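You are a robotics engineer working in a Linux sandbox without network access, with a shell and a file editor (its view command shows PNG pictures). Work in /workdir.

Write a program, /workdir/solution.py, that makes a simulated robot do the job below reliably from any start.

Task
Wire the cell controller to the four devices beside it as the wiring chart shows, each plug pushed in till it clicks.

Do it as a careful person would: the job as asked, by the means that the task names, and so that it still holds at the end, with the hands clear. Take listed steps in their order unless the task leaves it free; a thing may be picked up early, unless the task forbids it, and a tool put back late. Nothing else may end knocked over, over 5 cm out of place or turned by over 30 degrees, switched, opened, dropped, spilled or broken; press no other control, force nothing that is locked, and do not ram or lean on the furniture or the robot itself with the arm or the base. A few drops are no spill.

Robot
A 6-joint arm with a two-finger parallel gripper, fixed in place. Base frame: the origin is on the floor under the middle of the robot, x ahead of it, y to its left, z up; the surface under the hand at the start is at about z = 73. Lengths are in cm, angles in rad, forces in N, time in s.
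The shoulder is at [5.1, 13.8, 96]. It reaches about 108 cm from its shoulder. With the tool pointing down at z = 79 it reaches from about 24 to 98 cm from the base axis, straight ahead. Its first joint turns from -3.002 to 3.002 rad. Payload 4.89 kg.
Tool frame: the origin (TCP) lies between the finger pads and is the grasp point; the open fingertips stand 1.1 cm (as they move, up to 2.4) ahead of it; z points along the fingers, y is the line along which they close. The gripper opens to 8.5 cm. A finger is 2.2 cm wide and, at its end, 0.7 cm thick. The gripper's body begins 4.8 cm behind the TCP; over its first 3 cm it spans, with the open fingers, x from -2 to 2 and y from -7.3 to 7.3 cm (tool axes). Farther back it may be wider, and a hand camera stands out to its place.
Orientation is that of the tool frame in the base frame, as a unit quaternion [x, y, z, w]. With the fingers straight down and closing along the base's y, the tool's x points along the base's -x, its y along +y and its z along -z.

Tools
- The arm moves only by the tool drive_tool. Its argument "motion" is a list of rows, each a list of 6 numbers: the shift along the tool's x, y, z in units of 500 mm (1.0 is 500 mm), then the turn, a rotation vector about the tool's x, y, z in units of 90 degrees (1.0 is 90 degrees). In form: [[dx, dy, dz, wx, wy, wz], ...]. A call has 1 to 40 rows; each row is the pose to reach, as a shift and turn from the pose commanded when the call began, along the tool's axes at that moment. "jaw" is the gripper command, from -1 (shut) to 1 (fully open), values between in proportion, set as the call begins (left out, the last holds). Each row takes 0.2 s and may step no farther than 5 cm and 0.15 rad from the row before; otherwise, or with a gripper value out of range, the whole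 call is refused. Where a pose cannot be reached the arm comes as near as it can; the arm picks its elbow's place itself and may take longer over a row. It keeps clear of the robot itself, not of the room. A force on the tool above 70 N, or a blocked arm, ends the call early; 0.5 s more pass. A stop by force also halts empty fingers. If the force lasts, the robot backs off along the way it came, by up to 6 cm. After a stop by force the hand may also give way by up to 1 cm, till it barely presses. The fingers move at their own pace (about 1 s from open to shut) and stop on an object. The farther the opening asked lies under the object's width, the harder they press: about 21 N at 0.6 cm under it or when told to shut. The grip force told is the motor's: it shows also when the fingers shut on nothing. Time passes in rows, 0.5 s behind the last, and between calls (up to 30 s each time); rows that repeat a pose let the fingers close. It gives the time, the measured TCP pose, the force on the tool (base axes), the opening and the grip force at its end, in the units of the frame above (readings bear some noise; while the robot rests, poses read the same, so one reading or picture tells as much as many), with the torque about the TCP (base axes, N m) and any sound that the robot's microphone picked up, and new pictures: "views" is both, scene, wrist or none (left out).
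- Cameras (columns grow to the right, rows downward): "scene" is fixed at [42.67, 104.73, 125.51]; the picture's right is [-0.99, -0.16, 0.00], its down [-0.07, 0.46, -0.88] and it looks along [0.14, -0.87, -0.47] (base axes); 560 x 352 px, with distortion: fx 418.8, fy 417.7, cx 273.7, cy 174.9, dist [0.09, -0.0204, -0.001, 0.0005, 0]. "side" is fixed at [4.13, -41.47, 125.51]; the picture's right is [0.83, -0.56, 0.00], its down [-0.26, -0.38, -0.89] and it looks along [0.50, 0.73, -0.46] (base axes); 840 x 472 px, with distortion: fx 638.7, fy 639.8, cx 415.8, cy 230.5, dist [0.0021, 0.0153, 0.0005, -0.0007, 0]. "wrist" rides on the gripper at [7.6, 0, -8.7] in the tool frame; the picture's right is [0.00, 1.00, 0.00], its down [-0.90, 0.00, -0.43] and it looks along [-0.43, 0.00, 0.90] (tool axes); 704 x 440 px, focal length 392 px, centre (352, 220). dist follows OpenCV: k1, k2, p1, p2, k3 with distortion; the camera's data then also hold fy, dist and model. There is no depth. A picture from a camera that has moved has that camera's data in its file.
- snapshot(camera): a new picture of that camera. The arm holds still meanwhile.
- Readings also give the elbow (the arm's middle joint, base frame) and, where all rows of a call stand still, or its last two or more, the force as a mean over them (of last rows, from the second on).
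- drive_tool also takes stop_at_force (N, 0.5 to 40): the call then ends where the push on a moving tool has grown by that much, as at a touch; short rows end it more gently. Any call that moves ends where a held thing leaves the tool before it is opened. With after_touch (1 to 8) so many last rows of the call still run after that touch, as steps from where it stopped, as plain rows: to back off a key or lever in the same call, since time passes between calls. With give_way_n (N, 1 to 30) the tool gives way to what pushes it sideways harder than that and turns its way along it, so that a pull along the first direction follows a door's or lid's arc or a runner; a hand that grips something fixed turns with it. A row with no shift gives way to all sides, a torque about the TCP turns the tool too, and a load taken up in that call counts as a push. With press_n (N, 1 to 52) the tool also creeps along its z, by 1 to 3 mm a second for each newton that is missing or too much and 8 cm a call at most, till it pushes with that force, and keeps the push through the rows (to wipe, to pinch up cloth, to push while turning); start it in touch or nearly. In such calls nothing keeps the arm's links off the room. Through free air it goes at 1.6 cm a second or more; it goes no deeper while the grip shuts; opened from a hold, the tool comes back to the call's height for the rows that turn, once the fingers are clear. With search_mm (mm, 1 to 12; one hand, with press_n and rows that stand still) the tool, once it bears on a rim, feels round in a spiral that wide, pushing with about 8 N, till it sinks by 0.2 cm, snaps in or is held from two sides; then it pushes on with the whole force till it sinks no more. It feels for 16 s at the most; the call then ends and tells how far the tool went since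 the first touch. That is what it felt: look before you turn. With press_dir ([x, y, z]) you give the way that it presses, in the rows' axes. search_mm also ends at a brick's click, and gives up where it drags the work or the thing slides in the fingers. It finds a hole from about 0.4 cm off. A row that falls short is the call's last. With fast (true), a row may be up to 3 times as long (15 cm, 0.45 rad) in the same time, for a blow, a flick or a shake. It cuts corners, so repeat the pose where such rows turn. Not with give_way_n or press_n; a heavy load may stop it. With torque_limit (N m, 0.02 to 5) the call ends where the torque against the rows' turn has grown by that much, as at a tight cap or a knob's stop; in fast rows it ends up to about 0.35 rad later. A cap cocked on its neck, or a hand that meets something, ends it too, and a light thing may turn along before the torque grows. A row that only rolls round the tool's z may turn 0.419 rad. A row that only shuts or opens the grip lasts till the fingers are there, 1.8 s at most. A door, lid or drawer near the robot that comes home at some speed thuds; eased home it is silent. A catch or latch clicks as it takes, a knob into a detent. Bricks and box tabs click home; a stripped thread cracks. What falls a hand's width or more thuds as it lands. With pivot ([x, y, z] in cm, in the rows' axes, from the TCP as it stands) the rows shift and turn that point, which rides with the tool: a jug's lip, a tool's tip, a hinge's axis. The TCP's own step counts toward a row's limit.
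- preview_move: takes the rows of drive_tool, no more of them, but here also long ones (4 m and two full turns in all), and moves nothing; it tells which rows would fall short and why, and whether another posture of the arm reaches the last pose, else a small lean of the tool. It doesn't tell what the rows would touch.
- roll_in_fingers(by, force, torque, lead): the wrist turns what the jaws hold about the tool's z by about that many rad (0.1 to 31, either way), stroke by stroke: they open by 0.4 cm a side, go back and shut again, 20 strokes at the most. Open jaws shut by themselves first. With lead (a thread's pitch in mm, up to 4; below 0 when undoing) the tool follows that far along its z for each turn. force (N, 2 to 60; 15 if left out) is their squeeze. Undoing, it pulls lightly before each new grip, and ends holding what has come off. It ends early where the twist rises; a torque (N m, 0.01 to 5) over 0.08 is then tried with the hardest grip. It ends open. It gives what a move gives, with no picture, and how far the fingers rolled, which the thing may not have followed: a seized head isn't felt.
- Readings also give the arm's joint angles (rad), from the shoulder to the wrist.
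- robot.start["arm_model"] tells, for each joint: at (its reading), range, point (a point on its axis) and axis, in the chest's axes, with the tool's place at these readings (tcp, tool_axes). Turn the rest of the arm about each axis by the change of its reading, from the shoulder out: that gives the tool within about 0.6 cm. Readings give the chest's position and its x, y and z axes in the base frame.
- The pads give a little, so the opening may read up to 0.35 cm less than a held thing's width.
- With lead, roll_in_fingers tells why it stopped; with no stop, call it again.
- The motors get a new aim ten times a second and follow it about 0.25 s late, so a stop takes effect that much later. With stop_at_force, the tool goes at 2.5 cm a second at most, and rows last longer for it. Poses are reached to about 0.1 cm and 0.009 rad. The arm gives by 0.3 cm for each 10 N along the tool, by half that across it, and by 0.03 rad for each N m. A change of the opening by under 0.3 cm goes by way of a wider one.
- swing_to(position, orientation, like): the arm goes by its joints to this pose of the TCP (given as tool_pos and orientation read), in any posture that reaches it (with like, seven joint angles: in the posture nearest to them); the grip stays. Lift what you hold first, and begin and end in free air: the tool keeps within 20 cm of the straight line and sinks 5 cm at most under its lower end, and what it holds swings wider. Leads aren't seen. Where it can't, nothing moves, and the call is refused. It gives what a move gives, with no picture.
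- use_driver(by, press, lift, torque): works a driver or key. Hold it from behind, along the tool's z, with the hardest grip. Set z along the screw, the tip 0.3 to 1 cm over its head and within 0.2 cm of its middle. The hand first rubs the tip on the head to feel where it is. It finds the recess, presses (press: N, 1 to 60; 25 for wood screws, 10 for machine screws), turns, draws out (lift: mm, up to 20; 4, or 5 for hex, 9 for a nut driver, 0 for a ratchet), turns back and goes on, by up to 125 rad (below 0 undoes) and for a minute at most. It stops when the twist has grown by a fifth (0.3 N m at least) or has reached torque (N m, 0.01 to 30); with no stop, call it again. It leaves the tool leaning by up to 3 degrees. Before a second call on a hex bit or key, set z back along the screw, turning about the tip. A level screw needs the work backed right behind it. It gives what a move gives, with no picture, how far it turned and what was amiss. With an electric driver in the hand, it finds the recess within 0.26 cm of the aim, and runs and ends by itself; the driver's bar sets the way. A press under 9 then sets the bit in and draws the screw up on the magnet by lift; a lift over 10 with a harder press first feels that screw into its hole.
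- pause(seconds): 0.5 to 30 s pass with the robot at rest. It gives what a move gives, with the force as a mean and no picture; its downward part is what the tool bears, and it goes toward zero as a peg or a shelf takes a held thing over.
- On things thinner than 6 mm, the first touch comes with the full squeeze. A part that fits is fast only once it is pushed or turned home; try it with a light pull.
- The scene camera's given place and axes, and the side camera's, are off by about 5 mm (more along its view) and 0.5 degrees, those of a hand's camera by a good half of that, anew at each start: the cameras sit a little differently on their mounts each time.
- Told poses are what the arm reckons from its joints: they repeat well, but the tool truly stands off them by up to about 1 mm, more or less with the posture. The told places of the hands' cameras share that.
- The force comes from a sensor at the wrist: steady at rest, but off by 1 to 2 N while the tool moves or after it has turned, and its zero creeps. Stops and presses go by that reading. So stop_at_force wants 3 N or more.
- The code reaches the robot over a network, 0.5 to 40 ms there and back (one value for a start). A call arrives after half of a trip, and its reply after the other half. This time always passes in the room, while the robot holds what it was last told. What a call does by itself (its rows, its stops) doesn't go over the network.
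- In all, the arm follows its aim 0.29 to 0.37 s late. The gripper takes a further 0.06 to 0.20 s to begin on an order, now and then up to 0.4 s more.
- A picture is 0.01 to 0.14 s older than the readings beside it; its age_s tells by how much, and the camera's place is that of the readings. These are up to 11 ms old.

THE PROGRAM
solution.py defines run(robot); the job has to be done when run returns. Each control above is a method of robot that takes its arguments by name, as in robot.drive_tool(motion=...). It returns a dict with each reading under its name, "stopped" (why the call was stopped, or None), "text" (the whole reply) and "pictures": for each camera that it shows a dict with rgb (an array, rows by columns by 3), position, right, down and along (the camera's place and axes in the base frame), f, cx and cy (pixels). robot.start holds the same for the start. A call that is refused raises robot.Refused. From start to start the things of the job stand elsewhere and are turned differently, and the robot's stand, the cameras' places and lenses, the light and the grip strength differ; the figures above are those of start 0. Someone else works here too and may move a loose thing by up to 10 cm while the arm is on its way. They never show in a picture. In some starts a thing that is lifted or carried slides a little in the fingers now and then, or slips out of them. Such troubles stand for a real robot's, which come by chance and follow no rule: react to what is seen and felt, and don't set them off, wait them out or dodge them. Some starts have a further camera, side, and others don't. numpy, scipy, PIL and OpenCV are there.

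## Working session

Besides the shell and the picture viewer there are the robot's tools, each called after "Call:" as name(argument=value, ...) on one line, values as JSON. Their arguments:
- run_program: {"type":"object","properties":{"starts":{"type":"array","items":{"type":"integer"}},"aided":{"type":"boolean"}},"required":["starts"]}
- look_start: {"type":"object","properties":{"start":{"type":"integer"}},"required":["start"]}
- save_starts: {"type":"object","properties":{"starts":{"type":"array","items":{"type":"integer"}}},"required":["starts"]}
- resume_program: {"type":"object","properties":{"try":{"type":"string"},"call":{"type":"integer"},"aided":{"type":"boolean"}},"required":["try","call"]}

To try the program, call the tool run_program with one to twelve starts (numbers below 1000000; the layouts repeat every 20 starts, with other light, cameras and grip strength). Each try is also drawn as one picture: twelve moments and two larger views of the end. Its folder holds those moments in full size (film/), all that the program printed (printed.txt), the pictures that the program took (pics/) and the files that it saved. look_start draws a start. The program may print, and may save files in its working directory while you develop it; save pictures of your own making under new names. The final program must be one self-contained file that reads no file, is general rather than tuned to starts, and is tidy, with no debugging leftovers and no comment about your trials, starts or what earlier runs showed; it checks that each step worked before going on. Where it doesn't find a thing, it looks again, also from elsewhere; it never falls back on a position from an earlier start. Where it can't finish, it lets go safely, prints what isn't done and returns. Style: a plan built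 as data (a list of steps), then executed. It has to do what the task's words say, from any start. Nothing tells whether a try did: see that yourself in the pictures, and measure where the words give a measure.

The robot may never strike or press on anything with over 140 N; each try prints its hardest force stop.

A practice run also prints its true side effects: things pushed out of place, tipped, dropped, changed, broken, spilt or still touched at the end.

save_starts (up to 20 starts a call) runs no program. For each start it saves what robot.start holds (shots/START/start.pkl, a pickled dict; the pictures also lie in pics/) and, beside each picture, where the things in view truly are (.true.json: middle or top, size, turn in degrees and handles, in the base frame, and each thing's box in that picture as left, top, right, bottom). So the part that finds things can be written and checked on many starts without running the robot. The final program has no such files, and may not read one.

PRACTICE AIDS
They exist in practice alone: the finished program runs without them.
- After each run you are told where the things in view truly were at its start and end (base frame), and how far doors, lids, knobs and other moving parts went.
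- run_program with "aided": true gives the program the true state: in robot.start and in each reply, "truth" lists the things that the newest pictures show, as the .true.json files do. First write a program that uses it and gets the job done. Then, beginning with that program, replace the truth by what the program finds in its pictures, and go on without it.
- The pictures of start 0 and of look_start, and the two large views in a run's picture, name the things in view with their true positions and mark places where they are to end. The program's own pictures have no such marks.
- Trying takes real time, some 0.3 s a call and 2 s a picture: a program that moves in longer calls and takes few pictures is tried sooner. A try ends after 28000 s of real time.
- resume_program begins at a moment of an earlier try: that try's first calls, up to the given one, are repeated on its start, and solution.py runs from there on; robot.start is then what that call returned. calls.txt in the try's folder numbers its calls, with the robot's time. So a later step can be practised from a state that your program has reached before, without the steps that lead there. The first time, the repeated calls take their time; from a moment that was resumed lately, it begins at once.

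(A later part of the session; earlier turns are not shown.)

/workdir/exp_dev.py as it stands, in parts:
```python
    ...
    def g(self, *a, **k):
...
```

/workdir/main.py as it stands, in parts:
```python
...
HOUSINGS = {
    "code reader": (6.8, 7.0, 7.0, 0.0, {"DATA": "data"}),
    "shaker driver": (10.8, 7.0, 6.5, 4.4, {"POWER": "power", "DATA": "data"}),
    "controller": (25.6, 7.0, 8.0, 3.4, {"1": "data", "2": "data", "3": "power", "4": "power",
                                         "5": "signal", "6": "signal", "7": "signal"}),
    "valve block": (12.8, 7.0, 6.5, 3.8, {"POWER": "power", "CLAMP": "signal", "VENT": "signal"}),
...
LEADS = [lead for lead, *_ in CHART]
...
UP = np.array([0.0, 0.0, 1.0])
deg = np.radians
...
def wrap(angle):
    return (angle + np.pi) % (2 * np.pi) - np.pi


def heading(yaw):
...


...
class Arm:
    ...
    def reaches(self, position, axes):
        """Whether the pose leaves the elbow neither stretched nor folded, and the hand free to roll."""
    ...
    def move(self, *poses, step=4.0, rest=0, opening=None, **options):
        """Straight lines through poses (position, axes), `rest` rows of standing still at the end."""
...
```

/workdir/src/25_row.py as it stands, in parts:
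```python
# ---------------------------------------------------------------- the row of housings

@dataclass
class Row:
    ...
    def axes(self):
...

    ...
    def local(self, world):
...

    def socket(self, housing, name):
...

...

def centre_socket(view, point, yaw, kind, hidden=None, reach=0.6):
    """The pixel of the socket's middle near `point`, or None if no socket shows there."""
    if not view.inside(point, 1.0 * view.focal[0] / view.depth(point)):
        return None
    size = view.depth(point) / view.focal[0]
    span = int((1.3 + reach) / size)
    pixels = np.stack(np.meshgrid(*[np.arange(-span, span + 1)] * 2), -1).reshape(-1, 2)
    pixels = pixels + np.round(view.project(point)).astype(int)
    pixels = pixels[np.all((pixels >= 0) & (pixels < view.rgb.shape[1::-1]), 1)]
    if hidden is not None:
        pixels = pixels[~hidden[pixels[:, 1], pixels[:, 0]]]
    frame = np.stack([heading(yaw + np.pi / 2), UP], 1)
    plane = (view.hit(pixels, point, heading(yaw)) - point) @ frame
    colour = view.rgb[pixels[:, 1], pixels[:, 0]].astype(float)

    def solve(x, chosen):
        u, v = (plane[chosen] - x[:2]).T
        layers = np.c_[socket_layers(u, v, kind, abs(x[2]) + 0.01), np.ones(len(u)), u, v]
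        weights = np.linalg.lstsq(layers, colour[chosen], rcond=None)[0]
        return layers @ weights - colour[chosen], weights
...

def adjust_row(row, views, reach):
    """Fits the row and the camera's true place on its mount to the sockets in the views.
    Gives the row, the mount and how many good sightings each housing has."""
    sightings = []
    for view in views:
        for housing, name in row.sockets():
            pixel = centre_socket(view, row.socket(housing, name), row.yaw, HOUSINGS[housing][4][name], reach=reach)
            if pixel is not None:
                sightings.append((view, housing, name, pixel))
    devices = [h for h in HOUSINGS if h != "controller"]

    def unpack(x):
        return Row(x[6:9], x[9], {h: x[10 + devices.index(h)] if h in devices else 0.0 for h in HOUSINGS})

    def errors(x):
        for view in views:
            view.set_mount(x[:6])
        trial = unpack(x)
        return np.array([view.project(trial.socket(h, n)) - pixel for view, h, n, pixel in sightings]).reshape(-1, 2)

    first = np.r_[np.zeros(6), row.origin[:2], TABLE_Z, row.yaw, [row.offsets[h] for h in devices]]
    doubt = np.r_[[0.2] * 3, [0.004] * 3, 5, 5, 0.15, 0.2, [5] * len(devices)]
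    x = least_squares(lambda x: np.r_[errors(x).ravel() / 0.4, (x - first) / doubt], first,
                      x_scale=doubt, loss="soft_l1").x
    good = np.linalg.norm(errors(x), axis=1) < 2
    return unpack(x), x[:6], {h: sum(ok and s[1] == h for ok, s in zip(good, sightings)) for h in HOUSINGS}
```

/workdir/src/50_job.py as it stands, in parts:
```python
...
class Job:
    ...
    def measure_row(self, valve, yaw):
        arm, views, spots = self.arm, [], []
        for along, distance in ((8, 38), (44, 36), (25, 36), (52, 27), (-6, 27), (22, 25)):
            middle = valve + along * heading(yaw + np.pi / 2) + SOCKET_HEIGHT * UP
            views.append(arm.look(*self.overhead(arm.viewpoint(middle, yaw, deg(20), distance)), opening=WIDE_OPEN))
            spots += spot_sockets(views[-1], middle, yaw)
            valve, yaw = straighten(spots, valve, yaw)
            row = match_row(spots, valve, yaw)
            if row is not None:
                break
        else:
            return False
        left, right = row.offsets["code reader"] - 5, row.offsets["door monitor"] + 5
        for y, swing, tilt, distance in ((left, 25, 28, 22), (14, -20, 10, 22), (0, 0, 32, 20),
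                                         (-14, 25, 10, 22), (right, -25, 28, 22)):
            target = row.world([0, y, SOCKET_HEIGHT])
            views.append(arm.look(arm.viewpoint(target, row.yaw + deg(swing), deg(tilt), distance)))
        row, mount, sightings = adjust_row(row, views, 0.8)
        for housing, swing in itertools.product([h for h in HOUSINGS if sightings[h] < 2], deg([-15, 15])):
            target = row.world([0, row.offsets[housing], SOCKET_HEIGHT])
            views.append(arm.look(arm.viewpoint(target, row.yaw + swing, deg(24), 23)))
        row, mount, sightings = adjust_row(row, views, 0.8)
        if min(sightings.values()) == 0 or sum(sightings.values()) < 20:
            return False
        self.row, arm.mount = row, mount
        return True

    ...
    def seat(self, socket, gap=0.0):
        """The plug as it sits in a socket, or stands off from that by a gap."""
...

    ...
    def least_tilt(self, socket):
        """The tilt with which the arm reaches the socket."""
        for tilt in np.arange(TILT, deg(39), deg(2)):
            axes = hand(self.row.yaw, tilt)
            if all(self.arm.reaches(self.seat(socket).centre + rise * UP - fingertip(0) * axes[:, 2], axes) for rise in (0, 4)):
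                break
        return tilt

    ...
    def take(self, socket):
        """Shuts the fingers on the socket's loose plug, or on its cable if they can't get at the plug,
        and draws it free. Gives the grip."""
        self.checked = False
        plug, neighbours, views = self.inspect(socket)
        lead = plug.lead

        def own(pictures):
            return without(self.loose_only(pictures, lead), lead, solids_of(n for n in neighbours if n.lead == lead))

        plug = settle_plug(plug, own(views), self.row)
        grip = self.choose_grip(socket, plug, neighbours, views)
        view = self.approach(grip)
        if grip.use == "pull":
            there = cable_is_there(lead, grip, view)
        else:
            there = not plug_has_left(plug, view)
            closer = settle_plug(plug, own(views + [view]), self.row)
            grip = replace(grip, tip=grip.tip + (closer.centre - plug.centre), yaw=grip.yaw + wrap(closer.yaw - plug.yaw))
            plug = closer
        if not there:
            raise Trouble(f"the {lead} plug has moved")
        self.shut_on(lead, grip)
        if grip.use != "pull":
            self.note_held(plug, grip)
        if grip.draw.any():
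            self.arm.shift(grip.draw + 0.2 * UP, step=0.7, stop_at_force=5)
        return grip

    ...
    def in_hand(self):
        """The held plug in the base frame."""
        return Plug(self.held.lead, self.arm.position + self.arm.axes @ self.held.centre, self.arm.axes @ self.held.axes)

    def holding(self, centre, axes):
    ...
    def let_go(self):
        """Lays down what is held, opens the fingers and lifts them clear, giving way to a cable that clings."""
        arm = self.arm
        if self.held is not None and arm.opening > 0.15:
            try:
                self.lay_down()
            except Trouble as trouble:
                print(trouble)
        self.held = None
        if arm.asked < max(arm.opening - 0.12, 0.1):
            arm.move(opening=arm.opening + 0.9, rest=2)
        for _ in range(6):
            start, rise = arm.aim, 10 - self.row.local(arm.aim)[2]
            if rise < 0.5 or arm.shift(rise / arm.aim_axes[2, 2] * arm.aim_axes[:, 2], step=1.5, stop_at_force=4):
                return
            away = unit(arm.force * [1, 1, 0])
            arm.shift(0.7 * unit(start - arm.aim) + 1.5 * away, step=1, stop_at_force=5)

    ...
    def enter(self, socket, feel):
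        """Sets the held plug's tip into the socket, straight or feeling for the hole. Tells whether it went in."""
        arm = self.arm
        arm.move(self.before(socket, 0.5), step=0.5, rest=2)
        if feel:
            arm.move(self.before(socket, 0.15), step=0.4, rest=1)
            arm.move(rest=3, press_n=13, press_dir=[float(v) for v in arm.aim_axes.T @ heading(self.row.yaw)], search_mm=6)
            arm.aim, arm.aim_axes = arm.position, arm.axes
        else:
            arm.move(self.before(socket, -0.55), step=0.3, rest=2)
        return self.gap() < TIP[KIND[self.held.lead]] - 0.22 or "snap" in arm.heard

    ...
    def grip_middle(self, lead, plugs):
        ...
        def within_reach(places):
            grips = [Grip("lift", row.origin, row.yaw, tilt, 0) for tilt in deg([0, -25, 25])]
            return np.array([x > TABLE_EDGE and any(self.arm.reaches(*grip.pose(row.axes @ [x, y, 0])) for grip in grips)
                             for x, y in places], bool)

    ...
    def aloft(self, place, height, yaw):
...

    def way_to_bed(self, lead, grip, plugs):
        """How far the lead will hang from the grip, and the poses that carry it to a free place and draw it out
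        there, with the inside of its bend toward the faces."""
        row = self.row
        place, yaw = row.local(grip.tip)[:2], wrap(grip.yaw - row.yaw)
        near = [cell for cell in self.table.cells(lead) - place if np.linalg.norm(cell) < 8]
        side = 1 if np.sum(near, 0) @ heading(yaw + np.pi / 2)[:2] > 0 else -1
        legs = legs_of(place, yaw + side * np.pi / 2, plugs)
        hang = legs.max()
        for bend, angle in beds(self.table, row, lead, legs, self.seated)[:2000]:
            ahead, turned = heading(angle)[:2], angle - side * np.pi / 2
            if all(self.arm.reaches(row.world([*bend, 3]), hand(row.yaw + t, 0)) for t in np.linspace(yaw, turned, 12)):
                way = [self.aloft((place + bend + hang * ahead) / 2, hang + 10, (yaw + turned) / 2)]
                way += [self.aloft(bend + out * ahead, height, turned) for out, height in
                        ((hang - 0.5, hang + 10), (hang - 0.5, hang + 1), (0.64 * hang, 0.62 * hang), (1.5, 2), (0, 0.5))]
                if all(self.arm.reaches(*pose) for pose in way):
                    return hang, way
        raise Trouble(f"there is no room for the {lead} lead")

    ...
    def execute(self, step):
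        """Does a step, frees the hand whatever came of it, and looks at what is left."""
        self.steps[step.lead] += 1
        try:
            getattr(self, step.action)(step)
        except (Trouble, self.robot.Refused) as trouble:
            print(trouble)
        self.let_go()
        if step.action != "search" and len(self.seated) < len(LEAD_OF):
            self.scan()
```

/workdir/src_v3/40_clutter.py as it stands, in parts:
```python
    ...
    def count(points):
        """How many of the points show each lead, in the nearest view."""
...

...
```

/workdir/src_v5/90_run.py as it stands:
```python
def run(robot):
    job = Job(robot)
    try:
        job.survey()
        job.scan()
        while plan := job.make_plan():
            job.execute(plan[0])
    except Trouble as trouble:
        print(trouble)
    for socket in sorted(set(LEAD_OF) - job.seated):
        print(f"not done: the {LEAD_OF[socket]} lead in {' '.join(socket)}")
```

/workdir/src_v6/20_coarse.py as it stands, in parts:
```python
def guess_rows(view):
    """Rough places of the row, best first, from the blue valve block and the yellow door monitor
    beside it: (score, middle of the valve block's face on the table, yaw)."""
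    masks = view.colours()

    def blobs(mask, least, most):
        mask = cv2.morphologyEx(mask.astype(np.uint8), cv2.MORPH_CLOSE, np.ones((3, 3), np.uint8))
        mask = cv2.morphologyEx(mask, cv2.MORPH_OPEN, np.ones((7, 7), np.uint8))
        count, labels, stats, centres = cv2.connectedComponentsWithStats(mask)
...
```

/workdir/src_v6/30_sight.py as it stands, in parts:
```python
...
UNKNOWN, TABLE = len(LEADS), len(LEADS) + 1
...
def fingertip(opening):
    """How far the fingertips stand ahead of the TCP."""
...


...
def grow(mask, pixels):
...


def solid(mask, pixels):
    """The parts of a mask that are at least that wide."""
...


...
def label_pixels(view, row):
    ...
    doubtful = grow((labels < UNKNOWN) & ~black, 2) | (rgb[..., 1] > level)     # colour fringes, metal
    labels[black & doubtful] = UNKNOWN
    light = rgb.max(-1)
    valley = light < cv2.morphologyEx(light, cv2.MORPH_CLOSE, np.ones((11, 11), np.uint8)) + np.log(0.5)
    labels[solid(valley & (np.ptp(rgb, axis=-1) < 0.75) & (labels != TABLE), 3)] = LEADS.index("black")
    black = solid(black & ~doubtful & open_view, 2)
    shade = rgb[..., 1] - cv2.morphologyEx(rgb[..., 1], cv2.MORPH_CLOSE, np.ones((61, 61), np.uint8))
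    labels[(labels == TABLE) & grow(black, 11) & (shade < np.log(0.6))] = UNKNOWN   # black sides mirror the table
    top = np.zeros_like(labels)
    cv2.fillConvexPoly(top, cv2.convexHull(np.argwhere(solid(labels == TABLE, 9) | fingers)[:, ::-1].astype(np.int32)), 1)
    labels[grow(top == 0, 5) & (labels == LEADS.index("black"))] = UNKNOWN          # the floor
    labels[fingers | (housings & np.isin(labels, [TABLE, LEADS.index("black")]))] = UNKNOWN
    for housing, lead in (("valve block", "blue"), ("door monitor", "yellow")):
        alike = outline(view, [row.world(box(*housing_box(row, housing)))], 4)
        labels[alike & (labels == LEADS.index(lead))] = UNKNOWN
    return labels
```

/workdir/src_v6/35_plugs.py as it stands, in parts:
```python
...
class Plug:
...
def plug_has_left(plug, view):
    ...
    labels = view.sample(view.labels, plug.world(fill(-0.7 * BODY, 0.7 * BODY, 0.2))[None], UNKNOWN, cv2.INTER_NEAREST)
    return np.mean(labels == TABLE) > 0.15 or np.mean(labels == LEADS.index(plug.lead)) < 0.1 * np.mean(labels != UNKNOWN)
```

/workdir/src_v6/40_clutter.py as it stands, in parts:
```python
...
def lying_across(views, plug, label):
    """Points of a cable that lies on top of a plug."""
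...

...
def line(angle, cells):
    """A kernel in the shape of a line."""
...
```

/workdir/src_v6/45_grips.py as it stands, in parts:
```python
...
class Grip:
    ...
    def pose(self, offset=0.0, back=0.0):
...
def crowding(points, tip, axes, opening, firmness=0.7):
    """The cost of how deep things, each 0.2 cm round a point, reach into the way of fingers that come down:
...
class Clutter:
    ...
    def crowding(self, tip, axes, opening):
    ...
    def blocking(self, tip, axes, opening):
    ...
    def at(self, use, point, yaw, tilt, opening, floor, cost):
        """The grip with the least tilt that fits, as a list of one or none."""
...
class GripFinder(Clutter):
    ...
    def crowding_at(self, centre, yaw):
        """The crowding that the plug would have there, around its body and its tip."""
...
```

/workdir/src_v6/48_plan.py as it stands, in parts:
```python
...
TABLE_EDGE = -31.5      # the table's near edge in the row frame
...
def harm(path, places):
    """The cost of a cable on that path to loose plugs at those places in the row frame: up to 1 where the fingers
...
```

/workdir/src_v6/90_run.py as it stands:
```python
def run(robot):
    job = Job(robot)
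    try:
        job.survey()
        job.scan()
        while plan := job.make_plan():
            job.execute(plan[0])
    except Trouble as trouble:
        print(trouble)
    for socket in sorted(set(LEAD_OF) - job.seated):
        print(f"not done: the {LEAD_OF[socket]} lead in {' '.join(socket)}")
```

```bash
cd /workdir && cat src/40_clutter.py src/45_grips.py src/48_plan.py
```

```text
# ---------------------------------------------------------------- cables

CABLE_STEP = 0.5


def trace_cable(plug, views, row, steps=30):
    """Points along the cable behind a plug, as far as it can be followed, and how clearly each shows."""
    own = LEADS.index(plug.lead)
    maps = [cv2.GaussianBlur(np.float32(v.labels == own) - np.float32(v.labels == TABLE), (0, 0), 1.5) for v in views]
    bends = np.array(list(itertools.product(deg([-21, -14, -7, 0, 7, 14, 21]), deg([-12, -5, 0, 5, 12]))))
    paths = plug.world([[[-BODY[0] - RELIEF, 0, 0]]])
    angles, gains = np.array([[plug.yaw + np.pi, -plug.axes[2, 0]]]), np.ones((1, 1))
    scores = np.zeros(1)
    for _ in range(steps):
        yaw, pitch = np.moveaxis(angles[:, None] + bends, -1, 0)
        ends = paths[:, None, -1] + CABLE_STEP * np.stack(
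            [np.cos(yaw) * np.cos(pitch), np.sin(yaw) * np.cos(pitch), np.sin(pitch)], -1)
        ends[..., 2] = np.maximum(ends[..., 2], row.origin[2] + 0.15)
        shown = np.array([view.sample(image, ends) for view, image in zip(views, maps)])
        gain = 0.7 * shown.mean(0) + 0.3 * np.minimum(shown.min(0), 0.5) / 0.5
        total = scores[:, None] + gain - 1.5 * np.sum(bends ** 2, 1) - 0.2 * pitch ** 2
        order = np.argsort(-total.ravel())
        firsts = np.unique(np.round(ends.reshape(-1, 3)[order] / 0.1), axis=0, return_index=True)[1]
        path, bend = np.unravel_index(order[np.sort(firsts)[:80]], total.shape)
        paths = np.concatenate([paths[path], ends[path, bend][:, None]], 1)
        gains = np.c_[gains[path], gain[path, bend]]
        angles, scores = np.c_[yaw[path, bend], pitch[path, bend]], total[path, bend]
    end = np.argmax(np.cumsum(gains[0] - 0.1)) + 1
    return paths[0, :end], gains[0, :end]


def find_cables(views, row, place, plugs):
    """For each lead, points along the middle of its cable near a place: where no view shows the table,
    and the views agree on the lead better than they do just above, below and beside."""
    told = [view.labels for view in views]
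    for plug in plugs:
        views = without(without(views, plug.lead, solids_of([plug])), "black", solids_of([plug])[2:])
    tables = [np.uint8(~grow(view.labels != TABLE, 1)) for view in views]
    x, y, _ = row.local(place)
    grid = np.stack(np.meshgrid(np.arange(0.2, 5.5, 0.2), np.arange(x - 13, min(x + 9, 0), 0.15),
                                np.arange(y - 10, y + 10, 0.15), indexing="ij"), -1)[..., [1, 2, 0]]
    points = row.world(grid.reshape(-1, *grid.shape[2:]))
    labels = np.array([view.sample(t, points, UNKNOWN, cv2.INTER_NEAREST) for view, t in zip(views, told)])
    empty = np.any([view.sample(t, points, 0, cv2.INTER_NEAREST) for view, t in zip(views, tables)], 0)
    found = {}
    for k, lead in enumerate(LEADS):
        maybe = (np.sum(labels == k, 0) >= 2) & ~empty
        if maybe.any():
            score = np.zeros(maybe.shape, np.float32)
            for view in views:
                soft = cv2.GaussianBlur(np.float32(view.labels == k), (0, 0), 2)
                score[maybe] += map_coordinates(soft, view.project(points[maybe]).T[::-1], order=1)
            best = maximum_filter(score.reshape(grid.shape[:3]), (13, 5, 5)).reshape(score.shape)
            against = np.sum((labels < UNKNOWN) & (labels != k), 0) * (points[..., 2] > row.origin[2] + 1.5)
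            maybe &= (score > 0.93 * best) & (score > 1.2 + 0.6 * against)
        found[lead] = np.concatenate([points[maybe]] + [lying_across(views, plug, k) for plug in plugs if plug.lead != lead])
    return found


def lying_across(views, plug, label):
    """Points of a cable that lies on top of a plug."""
    points = plug.world(fill((-1.3, -0.7, BODY[2] + 0.2), (1.1, 0.7, BODY[2] + 0.2), 0.15))
    shown = [view.sample(view.labels, points[None], UNKNOWN, cv2.INTER_NEAREST)[0] for view in views]
    points = points[(np.sum(np.equal(shown, label), 0) >= 2) & ~np.any(np.equal(shown, TABLE), 0)]
    return points if len(points) > 8 else points[:0]


def cores(view):
    """The view's labels without the dim rims of the coloured leads, which would hide a black cable across them."""
    colourful = np.ptp(cv2.GaussianBlur(view.rgb.astype(np.float32), (0, 0), 0.6), axis=-1)
    labels = view.labels.copy()
    for k, lead in enumerate(LEADS):
        if lead != "black":
            own = view.labels == k
            labels[own & (colourful < 0.55 * cv2.dilate(colourful * own, np.ones((9, 9), np.uint8)))] = UNKNOWN
    return labels


def line(angle, cells):
    """A kernel in the shape of a line."""
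    kernel = np.zeros((cells, cells), np.uint8)
    end = np.round(cells // 2 * heading(angle)[:2]).astype(int)
    return cv2.line(kernel, (cells // 2 - end).tolist(), (cells // 2 + end).tolist(), 1)


class TableMap:
    """Which lead shows where on the table, in the row frame, each place from the nearest view."""
    CELL = 0.1

    def __init__(self, views, row):
        x, y = np.meshgrid(*[np.arange(low, high, self.CELL) for low, high in zip(*AREA)], indexing="ij")
        self.places = np.stack([x, y], -1)
        points = row.world(np.stack([x, y, np.full_like(x, 0.3)], -1))
        labels, nearest = np.full(x.shape, UNKNOWN), np.full(x.shape, np.inf)
        for view in views:
            distance = np.linalg.norm(points - view.position, axis=-1)
            better = (view.sample(np.uint8(~gripper_outline(view, 5)), points) > 0) & (distance < nearest)
            labels[better] = view.sample(cores(view), points, UNKNOWN, cv2.INTER_NEAREST)[better]
            nearest[better] = distance[better]
        self.table = labels == TABLE
        self.masks = {}
        for k, lead in enumerate(LEADS):
            count, parts = cv2.connectedComponents(np.uint8(grow(labels == k, 5)))
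            self.masks[lead] = (labels == k) & (np.bincount(parts[solid(labels == k, 2)], minlength=count) > 130)[parts]

    def cells(self, lead):
        return self.places[self.masks[lead]]

    def clearance(self, leads):
        """A function that gives the distance of places from those leads."""
        taken = np.any([np.zeros_like(self.table)] + [self.masks[lead] for lead in leads], 0)
        distance = distance_transform_edt(~taken, self.CELL) if taken.any() else np.full(taken.shape, 99.0)
        return lambda places: map_coordinates(distance, np.moveaxis((places - AREA[0]) / self.CELL, -1, 0),
                                              order=0, mode="nearest")

    def touching(self):
        """The pairs of leads that touch or cross, each in both orders."""
        near = {lead: grow(mask, 3) for lead, mask in self.masks.items()}
        return {(a, b) for a, b in itertools.permutations(LEADS, 2) if np.sum(near[a] & near[b]) > 15}

    def lying_on(self, lead):
        """For each other lead, how surely it lies on this one, up to 1: it shows in the gaps of this one."""
        own = np.uint8(self.masks[lead])
        gaps = np.any([cv2.morphologyEx(cv2.morphologyEx(own, cv2.MORPH_OPEN, line(angle, 9)), cv2.MORPH_CLOSE, line(angle, 37))
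                       for angle in np.arange(0, np.pi, deg(11.25))], 0) & ~grow(own, 1) & ~self.table
        return {other: np.clip(np.sum(gaps & grow(self.masks[other], 3)) / 8 - 0.25, 0, 1) for other in LEADS}


# ---------------------------------------------------------------- grips

FINGER_HALF_WIDTH = 1.1
TILT = deg(14)      # lets the knuckles pass the housings when a plug is pushed home


@dataclass
class Grip:
    """The fingers come down at `landing`, counted from the tip, and push cables aside on their way from there.
    If the landing is raised they come down shut and spread over the plug."""
    use: str            # "wire" the plug, "shift" it to a better place, "pull" it out by its cable, "lift" the lead
    tip: np.ndarray     # between the fingertips
    yaw: float
    tilt: float
    opening: float
    cost: float = 0.0
    landing: np.ndarray = field(default_factory=lambda: np.zeros(3))
    draw: np.ndarray = field(default_factory=lambda: np.zeros(3))   # the level move that frees the held plug

    def axes(self):
        return hand(self.yaw, self.tilt)

    @property
    def first_opening(self):
        return 0.0 if self.landing[2] > 0 else self.opening

    def pose(self, offset=0.0, back=0.0):
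        return self.tip + offset - (fingertip(0) + back) * self.axes[:, 2], self.axes


def cable_is_there(lead, grip, view):
    across = grip.tip + 0.2 * UP + np.linspace(-0.8, 0.8, 17)[:, None] * grip.axes[:, 1]
    return np.any(view.sample(view.labels, across[None], UNKNOWN, cv2.INTER_NEAREST) == LEADS.index(lead))


@functools.cache
def hand_points(opening):
    fingers = np.concatenate([fill(*b) for b in finger_boxes(opening)])
    return np.concatenate([fingers, fingers * [1, -1, 1], fill((-4, -4, -25), (4, 4, -6.6), 2),
                           fill((4, -4.5, -12), (10, 4.5, -7), 2)])


def hand_fits(row, seated, position, axes, opening):
    """Whether the hand stays clear of the housings, the chart behind them and the seated plugs."""
    points = row.local(hand_points(opening) @ axes.T + position)
    boxes = [housing_box(row, housing) for housing in HOUSINGS] + [((6, -99, 0), (99, 99, 99))]
    boxes += [(row.local(plug.centre) - BODY - [0.7, 0, 0], row.local(plug.centre) + BODY) for plug in seated]
    return not any(np.all((points > np.subtract(low, 0.2)) & (points < np.add(high, 0.2)), 1).any()
                   for low, high in boxes)


def crowding(points, tip, axes, opening, firmness=0.7):
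    """The cost of how deep things, each 0.2 cm round a point, reach into the way of fingers that come down:
    3 for a graze, 40 for a pinch. Firmness weighs what stands higher than the fingertips."""
    x, y, z = ((points - tip) @ axes).T
    depth = np.minimum(np.minimum(FINGER_HALF_WIDTH - np.abs(x), opening / 2 + 0.75 - np.abs(y)) + 0.2,
                       firmness * (0.2 - z))
    deepest = np.partition(np.r_[depth, [-9] * 3], -3)[-3]
    return np.interp(deepest, [-0.3, 0.05, 0.3, 0.55, 1.0], [0, 0.6, 3, 14, 40])


class Clutter:
    """The cables and plugs around something that is to be taken, and the ways for the fingers through them."""

    def __init__(self, row, cables, plugs, fits):
        self.row, self.cables, self.fits = row, cables, fits
        parts = np.r_[fill(0.1 - BODY, BODY - 0.1, 0.3), fill((-2.2, -0.15, 0), (2.5, 0.15, 0.15), 0.3)]
        self.solids = np.concatenate([np.zeros((0, 3))] + [plug.world(parts) for plug in plugs])

    def crowding(self, tip, axes, opening):
        return crowding(self.cables, tip, axes, opening) + self.blocking(tip, axes, opening)

    def blocking(self, tip, axes, opening):
        return crowding(self.solids, tip, axes, opening, 3)

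    def headings(self, yaw):
        return [y for y in (yaw, yaw + np.pi) if abs(wrap(y - self.row.yaw)) < deg(105)]

    def at(self, use, point, yaw, tilt, opening, floor, cost):
        """The grip with the least tilt that fits, as a list of one or none."""
        tilts = np.arange(-deg(32) if use == "lift" else tilt, deg(43), deg(4))
        for tilt in sorted(tilts, key=abs):
            grip = Grip(use, np.r_[point[:2], floor + FINGER_HALF_WIDTH * abs(np.sin(tilt))], yaw, tilt, opening, cost)
            if self.fits(grip):
                return [grip]
        return []

    def approaches(self, grip, top):
        """The grip taken straight down, by sliding along the plug, and by spreading over its top."""
        tip, axes, opening = grip.tip, grip.axes, grip.opening
        ahead, aside = heading(grip.yaw), heading(grip.yaw + np.pi / 2)
        cost = grip.cost + self.blocking(tip, axes, opening)
        yield replace(grip, cost=cost + crowding(self.cables, tip, axes, opening))
        for slide in (-2.8, -2.1, -1.4, -0.7, 0.7, 1.4, 2.1, 2.8, 3.5, 4.2):
            extra = self.crowding(tip + slide * ahead, axes, opening) + self.blocking(tip + slide / 2 * ahead, axes, opening)
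            yield replace(grip, landing=slide * ahead, cost=cost + extra + 1 + 0.6 * abs(slide))
        rise = (top + 0.1 + FINGER_HALF_WIDTH * abs(np.sin(grip.tilt)) - tip[2]) * UP
        missed = self.cables[(self.cables - tip - rise) @ axes[:, 2] > 0.1]
        cost += 2 + 0.5 * crowding(missed, tip, axes, opening)
        for u, v in itertools.product((-1.2, 0, 1.2), np.arange(-2.8, 2.9, 0.4)):
            landing = u * ahead + v * aside + rise
            yield replace(grip, landing=landing, cost=cost + self.crowding(tip + landing, axes, 0) + 0.6 * np.hypot(u, v))

    def cheapest(self, grips, failed):
        """The cheapest grip that the hand can take, as a list of one or none. It keeps away from failed ones."""
        grips = [replace(grip, cost=grip.cost + 5 * sum(np.linalg.norm(grip.tip - other.tip) < 0.9
                                                        and np.linalg.norm(grip.landing - other.landing) < 0.9
                                                        for other in failed)) for grip in grips]
        fitting = (grip for grip in sorted(grips, key=lambda grip: grip.cost)
                   if self.fits(replace(grip, tip=grip.tip + grip.landing, opening=grip.first_opening)))
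        return list(itertools.islice(fitting, 1))

    def on_lead(self, points, costs):
        """Grips to lift a lead by. The points lie along its cable, each with a cost of its own."""
        others = self.cables
        for k in np.unique(np.round(points[:, :2] / 0.6), axis=0, return_index=True)[1]:
            distance = np.linalg.norm(points - points[k], axis=1)
            near = points[distance < 1.1]
            middle = points[distance < 0.5].mean(0)
            _, spread, directions = np.linalg.svd((near - near.mean(0))[:, :2], full_matrices=False)
            if len(near) < 8 or spread[0] < 2.2 * spread[1] or costs[k] > costs.min() + 8:
                continue
            self.cables = np.r_[others, points[distance > 2.4]]
            height = middle[2] - self.row.origin[2]
            for yaw, depth in itertools.product(self.headings(np.arctan2(*directions[0, ::-1])),
                                                {min(depth, height - 0.05) for depth in (0.8, 1.6)}):
                twist = abs(wrap(yaw - np.arctan2(middle[1], middle[0])))
                floor, cost = middle[2] - depth, costs[k] + 0.3 * twist + 2 * (height - depth)
                for grip in self.at("lift", middle, yaw, 0.0, 1.4, floor, cost):
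                    yield from list(self.approaches(grip, middle[2] + 0.5))
        self.cables = others


class GripFinder(Clutter):
    """Ways to take a plug that lies among cables and other plugs."""

    def __init__(self, row, plug, cables, neighbours, fits):
        super().__init__(row, cables, neighbours, fits)
        self.plug = plug

    def crowding_at(self, centre, yaw):
        """The crowding that the plug would have there, around its body and its tip."""
        axes, tip = hand(yaw, TILT), centre - 0.3 * UP
        return self.crowding(tip - 0.3 * heading(yaw), axes, 3) + 0.2 * self.crowding(tip + 1.8 * heading(yaw), axes, 0)

    def on_body(self, use, alongs, least_tilt):
        """Grips along the plug. Skewed fingers turn the plug as they shut, and pass the housings better."""
        plug, table = self.plug, self.row.origin[2]
        top = plug.world(CORNERS * BODY)[:, 2].max()
        spans = ((2.7, 0), (2.2, 0), (2.8, deg(12)), (3.2, deg(22)))
        for along, (opening, skew), lean, lift, yaw in itertools.product(alongs, spans, (0, deg(12)), (0, 0.25),
                                                                         self.headings(plug.yaw)):
            if use == "wire" and yaw != plug.yaw:
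                continue
            point = plug.world([along, 0, 0])
            cost = abs(along + 0.3) + abs(2.7 - opening) + 2 * lean + 2 * lift + 8 * skew + (0 if use == "wire" else 7)
            yaw -= skew * np.sign(wrap(yaw - self.row.yaw))
            for grip in self.at(use, point, yaw, least_tilt + lean, opening, max(point[2] - 0.5, table + 0.2) + lift, cost):
                for option in self.approaches(grip, top):
                    yield self.with_draw(option, along)

    def with_draw(self, grip, along):
        """The held plug goes to where the fingers came down, and back from there till its tip is uncovered."""
        plug, front = self.plug, BODY[0] + TIP[KIND[self.plug.lead]]
        grip.draw = grip.landing * [1, 1, 0]
        u, v, height = plug.local(self.cables - grip.draw).T
        above = np.sort(u[(u > along) & (u < front + 0.3) & (np.abs(v) < 1.0) & (height > 0.2)])
        if len(above) > 2:
            grip.draw = grip.draw - (front + 0.6 - above[1]) * heading(plug.yaw)
            grip.cost += 0.3 * (front + 0.6 - above[1])
        if self.row.local(plug.world([front, 0, 0]) + grip.draw)[0] > -0.3 and grip.draw @ heading(self.row.yaw) > 0:
            grip.cost += 50
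        return grip

    def on_cable(self, cable, clear):
        """Grips close behind the plug, to draw it a little way back or aside."""
        for k in range(2, min(len(cable) - 2, 12)):
            if clear[k - 1:k + 2].min() < 0.5:
                continue
            toward = unit((cable[k - 2] - cable[k + 2]) * [1, 1, 0])
            floor = max(cable[k, 2] - 0.8, self.row.origin[2] + 0.05)
            for yaw in self.headings(np.arctan2(toward[1], toward[0])):
                for grip in self.at("pull", cable[k], yaw, deg(4), 1.4, floor, 10 + 0.2 * k):
                    extra, grip.draw = min(self.draws(grip, toward), key=lambda pair: pair[0])
                    grip.cost += extra
                    yield from self.approaches(grip, cable[k, 2] + 0.5)

    def draws(self, grip, toward):
        """Level moves of a held cable, with their costs."""
        for back, aside in itertools.product((2.5, 4, 6), (0, -2.5, 2.5)):
            draw = aside * np.cross(UP, toward) - back * toward
            lands = self.plug.centre + 0.85 * draw
            x = self.row.local(lands)[0]
            cost = 0.15 * np.linalg.norm(draw) + max(x + 6.5, 0, -20 - x) + 0.1 * self.crowding_at(lands, self.plug.yaw)
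            cost += 0.15 * max(self.crowding(grip.tip + share * draw, grip.axes, 0.5) for share in (0.5, 1))
            yield cost + (0 if self.fits(replace(grip, tip=grip.tip + draw)) else 99), draw

    def best(self, least_tilt, cable, clear, failed):
        found = []
        for least_cost, grips in ((0, self.on_body("wire", (-0.3, 0.0, -0.7, -1.1), least_tilt)),
                                  (7, self.on_body("shift", (-1.9, -0.3, 0.7, 1.3, 1.9), deg(6))),
                                  (10, self.on_cable(cable, clear))):
            if all(grip.cost > least_cost for grip in found):
                found += self.cheapest(grips, failed)
        return min(found, key=lambda grip: grip.cost, default=None)

    def pinned(self):
        """Whether a cable lies across the plug's own, close behind it."""
        u, v, height = self.plug.local(self.cables).T
        return np.sum((u < 0) & (u > -9) & (np.abs(v) < 1 - 0.2 * u) & (height > -0.2)) > 5


# ---------------------------------------------------------------- the order of work

TABLE_EDGE = -31.5      # the table's near edge in the row frame


@dataclass
class Step:
    action: str             # a method of Job
    lead: str = None
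    socket: tuple = None


def arch(row, lead):
    """Where a lead will run once it is wired, in the row frame: straight out of its sockets, then together."""
    a, b = (row.local(row.socket(*socket))[1] for socket in ENDS[lead])
    depth = np.sqrt(15.2 ** 2 - ((b - a) / 2) ** 2)
    half = [(0, 0), (-6, 0), (-6 - 0.55 * depth, 0.2), (-6 - depth, 0.42)]
    corners = half + [(x, 1 - s) for x, s in half[::-1]]
    return np.concatenate([np.linspace(p, q, 16) for p, q in itertools.pairwise(corners)]) * [1, b - a] + [0, a]


def stub(row, socket):
    """Where a cable leaves a socket, in the row frame."""
    return np.c_[np.linspace(0, -9.5, 20), np.full(20, row.local(row.socket(*socket))[1])]


def harm(path, places):
    """The cost of a cable on that path to loose plugs at those places in the row frame: up to 1 where the fingers
    can push it aside, up to 3 where the seated plug is in their way."""
    distance = np.linalg.norm(places[..., None, :2] - path, axis=-1).min(-1)
    spread, reach, weight = (np.interp(-places[..., 0], [4.5, 7, 15], values)
                             for values in ([0.3, 0.4, 0.9], [2.7, 2.2, 2.2], [3, 1, 1]))
    return weight * (0.5 - 0.5 * np.tanh((distance - reach) / (2 * spread)))


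def burdens(table, row, loose, clasps):
    """For each lead, how surely each other one is in its way, up to 1: on top of it, clasped with it
    or against one of its plugs."""
    costs = {lead: table.lying_on(lead) for lead in LEADS}
    for a, b in clasps:
        costs[a][b] = max(costs[a][b], 0.5)
    for plug, other in itertools.product(loose.values(), LEADS):
        u, v, _ = plug.local(row.world(np.insert(table.cells(other), 2, 0.3, 1))).T
        beside = np.sum((u > -1.5) & (u < 0.9) & (np.abs(v) < 1.8))
        costs[plug.lead][other] = max(costs[plug.lead][other], 0.6 * np.clip(beside / 40 - 0.2, 0, 1))
    for lead in LEADS:
        costs[lead][lead] = 0
    return costs


def order_leads(table, row, leads, burden):
    """The order that parts overlapping leads early, takes the top leads first and leaves the fewest
    under wired ones, least of all while they bear a loose one."""
    wired = [lead for lead in LEADS if lead not in leads]
    buried = {lead: max([0] + [burden[lead][other] for other in wired]) for lead in leads}
    distances = {lead: table.clearance([lead]) for lead in leads}
    covers = {(a, b): np.interp(distances[b](arch(row, a)).min(), [0.5, 3], [1, 0])
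              for a, b in itertools.permutations(leads, 2)}

    def cost(order):
        total = 0
        for k, lead in enumerate(order):
            layers = buried[lead] + sum(covers[earlier, lead] for earlier in order[:k])
            above = sum(burden[lead][later] for later in order[k + 1:])
            total += min(layers, 0.7 + 0.3 * layers) + (2 + 4 * layers + 0.5 * k) * above + 0.15 * k * buried[lead]
        return total

    return min(itertools.permutations(leads), key=cost)


def order_ends(row, loose, lead):
    """The lead's empty sockets; first that whose plug leaves the other one free and where it is."""
    def cost(socket):
        plug, twin = row.local([loose[socket].centre, loose[OTHER_END[socket]].centre])
        forward, left, _ = row.local(row.socket(*socket)) - plug
        away = left * np.sign(plug[1] - twin[1])
        return 2 * harm(stub(row, socket), twin) + 0.1 * max(forward - away, 0) + 0.02 * abs(away - 12)

    ends = [socket for socket in ENDS[lead] if socket in loose]
    return sorted(ends, key=cost) if len(ends) > 1 else ends


def free_spot(finder, near, path):
    """Where to lay the plug down: near a place, clear now and of a cable to come. The stiff cable
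    lets it stay better back or forth than aside."""
    row = finder.row
    x, y = row.local(near)[:2]
    spots = row.world([[np.clip(x + dx, -18, -4.5), min(y + dy, 38), BODY[2]]
                       for dx in np.arange(-6, 6.1) for dy in np.arange(-6, 6.1, 0.5)])

    def cost(spot):
        along, aside, _ = np.abs((spot - near) @ finder.plug.axes)
        return 0.3 * finder.crowding_at(spot, finder.plug.yaw) + 0.08 * along + 0.2 * aside + harm(path, row.local(spot))

    return min(spots, key=cost)


# ---------------------------------------------------------------- laying a lead down anew

def off_middle(places, plugs):
    """How far places on a lead lie from its middle, going by those of its plugs that were found."""
    distances = np.linalg.norm(places - plugs[:, None], axis=-1)
    if len(plugs) == 2:
        return np.maximum(LEAD_LENGTH / 2 - distances.min(0), 0)
    return 0.5 * (places[:, 0] - TABLE_EDGE) + np.abs(LEAD_LENGTH / 2 - distances).sum(0)


def legs_of(place, inward, plugs):
    """The lengths of the left and the right leg of a lead that is held at a place and bends toward `inward`."""
    if len(plugs) == 0:
        return np.full(2, LEAD_LENGTH / 2)
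    nearest = min(plugs - place, key=np.linalg.norm)
    short = min(np.linalg.norm(nearest) + 1.3, LEAD_LENGTH / 2)
    legs = np.array([short, LEAD_LENGTH - short])
    return legs if nearest @ heading(inward + np.pi / 2)[:2] > 0 else legs[::-1]


def beds(table, row, lead, legs, seated):
    """Places for a lead's bend and headings for its legs in the row frame, best first: near the lead's sockets,
    with its plugs clear of everything and its legs clear of the loose leads."""
    x, y, angle = (a.ravel() for a in np.meshgrid(np.arange(TABLE_EDGE, -19, 1.0), np.arange(-48, 42, 1.0),
                                                  deg(np.arange(-80, 81, 10))))
    bend, ahead, left = np.c_[x, y], np.c_[np.cos(angle), np.sin(angle)], np.c_[-np.sin(angle), np.cos(angle)]
    others = [other for other in LEADS if other != lead]
    to_any = table.clearance(others)
    to_loose = table.clearance([other for other in others if not seated.issuperset(ENDS[other])])
    stubs = np.concatenate([stub(row, socket) for socket in seated] + [np.full((1, 2), 99)])
    cost = 0.8 * np.abs(angle) + 3 * np.maximum(np.abs(angle) - deg(40), 0)
    sockets = sorted((row.local(row.socket(*socket))[1] for socket in ENDS[lead]), reverse=True)
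    for side, length, socket in zip((1, -1), legs, sockets):
        plug = bend + (length - 1.5) * ahead + 3.7 * side * left
        around = np.array([plug + u * ahead + v * left for u in (-1.5, 0, 1.5) for v in (-1, 0, 1)])
        cost += np.interp(to_any(around), [0.8, 2.2, 3.2], [3, 0.7, 0]).mean(0) + 1.5 * harm(stubs, plug)
        cost += 3 * np.maximum(plug[:, 0] + 6.5, 0) + 3 * np.maximum(-25 - plug[:, 0], 0)
        cost += np.maximum(np.abs(plug[:, 1] + 4) - 46, 0) + 0.004 * (plug[:, 1] - socket) ** 2
        leg = np.linspace(bend + 2.5 * side * left, plug, 30)
        cost += np.interp(to_loose(leg).min(0), [0.5, 2], [1, 0])
    return [(bend[k], angle[k]) for k in np.argsort(cost)]
```

```bash
cd /workdir && cat build.sh && ./build.sh && awk 'length>120{print FILENAME":"FNR": "length}' src/*.py && cat > lint.py <<'E'
import ast,re,collections
s=open('solution.py').read(); t=ast.parse(s)
words=collections.Counter(re.findall(r'\w+',s))
for n in ast.walk(t):
    names=[]
    if isinstance(n,(ast.FunctionDef,ast.ClassDef)): names=[n.name]
    elif isinstance(n,(ast.Import,ast.ImportFrom)): names=[(a.asname or a.name) for a in n.names]
    for x in names:
        if words[x]<2: print('unused',x)
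for n in t.body:
    if isinstance(n,ast.Assign):
        for x in ast.walk(n.targets[0]):
            if isinstance(x,ast.Name) and words[x.id]<2: print('unused const',x.id)
for f in ast.walk(t):
    if isinstance(f,ast.FunctionDef):
        st={x.id for x in ast.walk(f) if isinstance(x,ast.Name) and isinstance(x.ctx,ast.Store)}|{a.arg for a in f.args.args}
        ld={x.id for x in ast.walk(f) if isinstance(x,ast.Name) and isinstance(x.ctx,ast.Load)}
        for v in st-ld-{'_','self'}: print('unused local',f.name,v)
for a in {x.attr for x in ast.walk(t) if isinstance(x,ast.Attribute) and isinstance(x.ctx,ast.Store)}-{x.attr for x in ast.walk(t) if isinstance(x,ast.Attribute) and isinstance(x.ctx,ast.Load)}: print('attr never read',a)
print('blank-line issues',[i for i,l in enumerate(s.split('\n'),1) if re.match(r'(def |class |# ---)',l) and not (s.split('\n')[i-2].startswith(('@','#')) or s.split('\n')[i-2]=='' and (s.split('\n')[i-3]=='' and s.split('\n')[i-4]!='' or s.split('\n')[i-3].startswith('# ---')))])
E
python lint.py
```

```text
#!/bin/bash
# build.sh [extra files]: concatenates src into main.py, and main.py + extras into solution.py
cd /workdir; cat src/*.py > main.py; cat main.py "$@" > solution.py
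src/30_sight.py:118: 122
src/35_plugs.py:184: 122
src/40_clutter.py:56: 125
src/40_clutter.py:124: 128
src/45_grips.py:96: 125
src/45_grips.py:103: 122
src/45_grips.py:159: 124
src/48_plan.py:93: 121
src/50_job.py:184: 128
src/50_job.py:231: 122
src/50_job.py:276: 121
src/50_job.py:350: 123
src/50_job.py:388: 121
src/50_job.py:424: 122
blank-line issues [1284]
```

```bash
cd /workdir && python - <<'E'
def sub(p,a,b):
    p='src/'+p; s=open(p).read(); assert s.count(a)==1,(p,a,s.count(a)); open(p,'w').write(s.replace(a,b))
sub('30_sight.py',"""    top = np.zeros_like(labels)
    cv2.fillConvexPoly(top, cv2.convexHull(np.argwhere(solid(labels == TABLE, 9) | fingers)[:, ::-1].astype(np.int32)), 1)
""","""    hull = cv2.convexHull(np.argwhere(solid(labels == TABLE, 9) | fingers)[:, ::-1].astype(np.int32))
    top = cv2.fillConvexPoly(np.zeros_like(labels), hull, 1)
""")
sub('35_plugs.py',"""    return np.mean(labels == TABLE) > 0.15 or np.mean(labels == LEADS.index(plug.lead)) < 0.1 * np.mean(labels != UNKNOWN)
""","""    own = np.mean(labels == LEADS.index(plug.lead))
    return np.mean(labels == TABLE) > 0.15 or own < 0.1 * np.mean(labels != UNKNOWN)
""")
sub('40_clutter.py',"""        found[lead] = np.concatenate([points[maybe]] + [lying_across(views, plug, k) for plug in plugs if plug.lead != lead])
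""","""        on_plugs = [lying_across(views, plug, k) for plug in plugs if plug.lead != lead]
        found[lead] = np.concatenate([points[maybe]] + on_plugs)
""")
sub('40_clutter.py',"""        gaps = np.any([cv2.morphologyEx(cv2.morphologyEx(own, cv2.MORPH_OPEN, line(angle, 9)), cv2.MORPH_CLOSE, line(angle, 37))
                       for angle in np.arange(0, np.pi, deg(11.25))], 0) & ~grow(own, 1) & ~self.table
""","""
        def bridged(angle):
            pieces = cv2.morphologyEx(own, cv2.MORPH_OPEN, line(angle, 9))
            return cv2.morphologyEx(pieces, cv2.MORPH_CLOSE, line(angle, 37))

        gaps = np.any([bridged(angle) for angle in np.arange(0, np.pi, deg(11.25))], 0) & ~grow(own, 1) & ~self.table
""")
sub('45_grips.py',"""            extra = self.crowding(tip + slide * ahead, axes, opening) + self.blocking(tip + slide / 2 * ahead, axes, opening)
            yield replace(grip, landing=slide * ahead, cost=cost + extra + 1 + 0.6 * abs(slide))
""","""            landing = slide * ahead
            extra = self.crowding(tip + landing, axes, opening) + self.blocking(tip + landing / 2, axes, opening)
            yield replace(grip, landing=landing, cost=cost + extra + 1 + 0.6 * abs(slide))
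""")
sub('45_grips.py',"""            yield replace(grip, landing=landing, cost=cost + self.crowding(tip + landing, axes, 0) + 0.6 * np.hypot(u, v))
""","""            extra = self.crowding(tip + landing, axes, 0)
            yield replace(grip, landing=landing, cost=cost + extra + 0.6 * np.hypot(u, v))
""")
sub('45_grips.py',"""            for grip in self.at(use, point, yaw, least_tilt + lean, opening, max(point[2] - 0.5, table + 0.2) + lift, cost):
""","""            floor = max(point[2] - 0.5, table + 0.2) + lift
            for grip in self.at(use, point, yaw, least_tilt + lean, opening, floor, cost):
""")
sub('48_plan.py',"""        return 0.3 * finder.crowding_at(spot, finder.plug.yaw) + 0.08 * along + 0.2 * aside + harm(path, row.local(spot))
""","""        crowded = finder.crowding_at(spot, finder.plug.yaw)
        return 0.3 * crowded + 0.08 * along + 0.2 * aside + harm(path, row.local(spot))
""")
s=open('src/48_plan.py').read().rstrip('\n')+'\n\n\n'; open('src/48_plan.py','w').write(s)
sub('50_job.py',"""            if all(self.arm.reaches(self.seat(socket).centre + rise * UP - fingertip(0) * axes[:, 2], axes) for rise in (0, 4)):
""","""            position = self.seat(socket).centre - fingertip(0) * axes[:, 2]
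            if all(self.arm.reaches(position + rise * UP, axes) for rise in (0, 4)):
""")
sub('50_job.py',"""            grip = replace(grip, tip=grip.tip + (closer.centre - plug.centre), yaw=grip.yaw + wrap(closer.yaw - plug.yaw))
""","""            grip = replace(grip, tip=grip.tip + (closer.centre - plug.centre),
                           yaw=grip.yaw + wrap(closer.yaw - plug.yaw))
""")
sub('50_job.py',"""        return Plug(self.held.lead, self.arm.position + self.arm.axes @ self.held.centre, self.arm.axes @ self.held.axes)
""","""        arm, held = self.arm, self.held
        return Plug(held.lead, arm.position + arm.axes @ held.centre, arm.axes @ held.axes)
""")
sub('50_job.py',"""            arm.move(rest=3, press_n=13, press_dir=[float(v) for v in arm.aim_axes.T @ heading(self.row.yaw)], search_mm=6)
""","""            forward = arm.aim_axes.T @ heading(self.row.yaw)
            arm.move(rest=3, press_n=13, press_dir=forward.tolist(), search_mm=6)
""")
sub('50_job.py',"""            return np.array([x > TABLE_EDGE and any(self.arm.reaches(*grip.pose(row.axes @ [x, y, 0])) for grip in grips)
""","""            return np.array([x > TABLE_EDGE and any(self.arm.reaches(*g.pose(row.axes @ [x, y, 0])) for g in grips)
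""")
sub('50_job.py',"""                way += [self.aloft(bend + out * ahead, height, turned) for out, height in
                        ((hang - 0.5, hang + 10), (hang - 0.5, hang + 1), (0.64 * hang, 0.62 * hang), (1.5, 2), (0, 0.5))]
""","""                way += [self.aloft(bend + out * ahead, height, turned) for out, height in descent]
""")
sub('50_job.py',"""        hang = legs.max()
""","""        hang = legs.max()
        descent = (hang - 0.5, hang + 10), (hang - 0.5, hang + 1), (0.64 * hang, 0.62 * hang), (1.5, 2), (0, 0.5)
""")
sub('20_coarse.py',"def guess_rows(view):","# ---------------------------------------------------------------- the row of housings\n\ndef guess_rows(view):")
sub('25_row.py',"# ---------------------------------------------------------------- the row of housings\n\n","")
sub('25_row.py',"""            pixel = centre_socket(view, row.socket(housing, name), row.yaw, HOUSINGS[housing][4][name], reach=reach)
""","""            pixel = centre_socket(view, row.socket(housing, name), row.yaw, HOUSINGS[housing][4][name])
""")
sub('25_row.py',"def centre_socket(view, point, yaw, kind, hidden=None, reach=0.6):","def centre_socket(view, point, yaw, kind, reach=0.8):")
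sub('25_row.py',"""    if hidden is not None:
        pixels = pixels[~hidden[pixels[:, 1], pixels[:, 0]]]
""","")
sub('25_row.py',"def adjust_row(row, views, reach):","def adjust_row(row, views):")
s=open('src/50_job.py').read().replace("adjust_row(row, views, 0.8)","adjust_row(row, views)"); open('src/50_job.py','w').write(s)
E
grep -n "centre_socket\|adjust_row" src/*.py; ./build.sh; awk 'length>120{print FILENAME":"FNR": "length}' src/*.py; python lint.py; python -c "import solution"; cat runs/025_start1{28,20,21,25}/steps.txt | grep '!' 
```

```text
src/25_row.py:111:def centre_socket(view, point, yaw, kind, reach=0.8):
src/25_row.py:151:def adjust_row(row, views):
src/25_row.py:157:            pixel = centre_socket(view, row.socket(housing, name), row.yaw, HOUSINGS[housing][4][name])
src/50_job.py:63:        row, mount, sightings = adjust_row(row, views)
src/50_job.py:67:        row, mount, sightings = adjust_row(row, views)
blank-line issues []
209 ! the red plug lies where the fingers can't get at it
191 ! the fingers shut to 1.89 cm at the black lead
64 ! the yellow plug did not click into controller 7
62 ! the red plug lies where the fingers can't get at it
116 ! the fingers shut to 0.00 cm at the red lead
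295 ! the green lead is caught
```

```bash
cd /workdir && python - <<'E'
def sub(p,a,b):
    p='src/'+p; s=open(p).read(); assert s.count(a)==1,(p,a,s.count(a)); open(p,'w').write(s.replace(a,b))
sub('90_run.py',"    except Trouble as trouble:","    except (Trouble, robot.Refused) as trouble:")
sub('50_job.py',"except (Trouble, self.robot.Refused) as trouble:","except (Trouble, self.robot.Refused, ValueError) as trouble:")
E
./build.sh exp_log.py exp_dev.py && python -c "import solution"; rm -f log.jsonl; cp -r src src_v7
```

```text
(no output)
```

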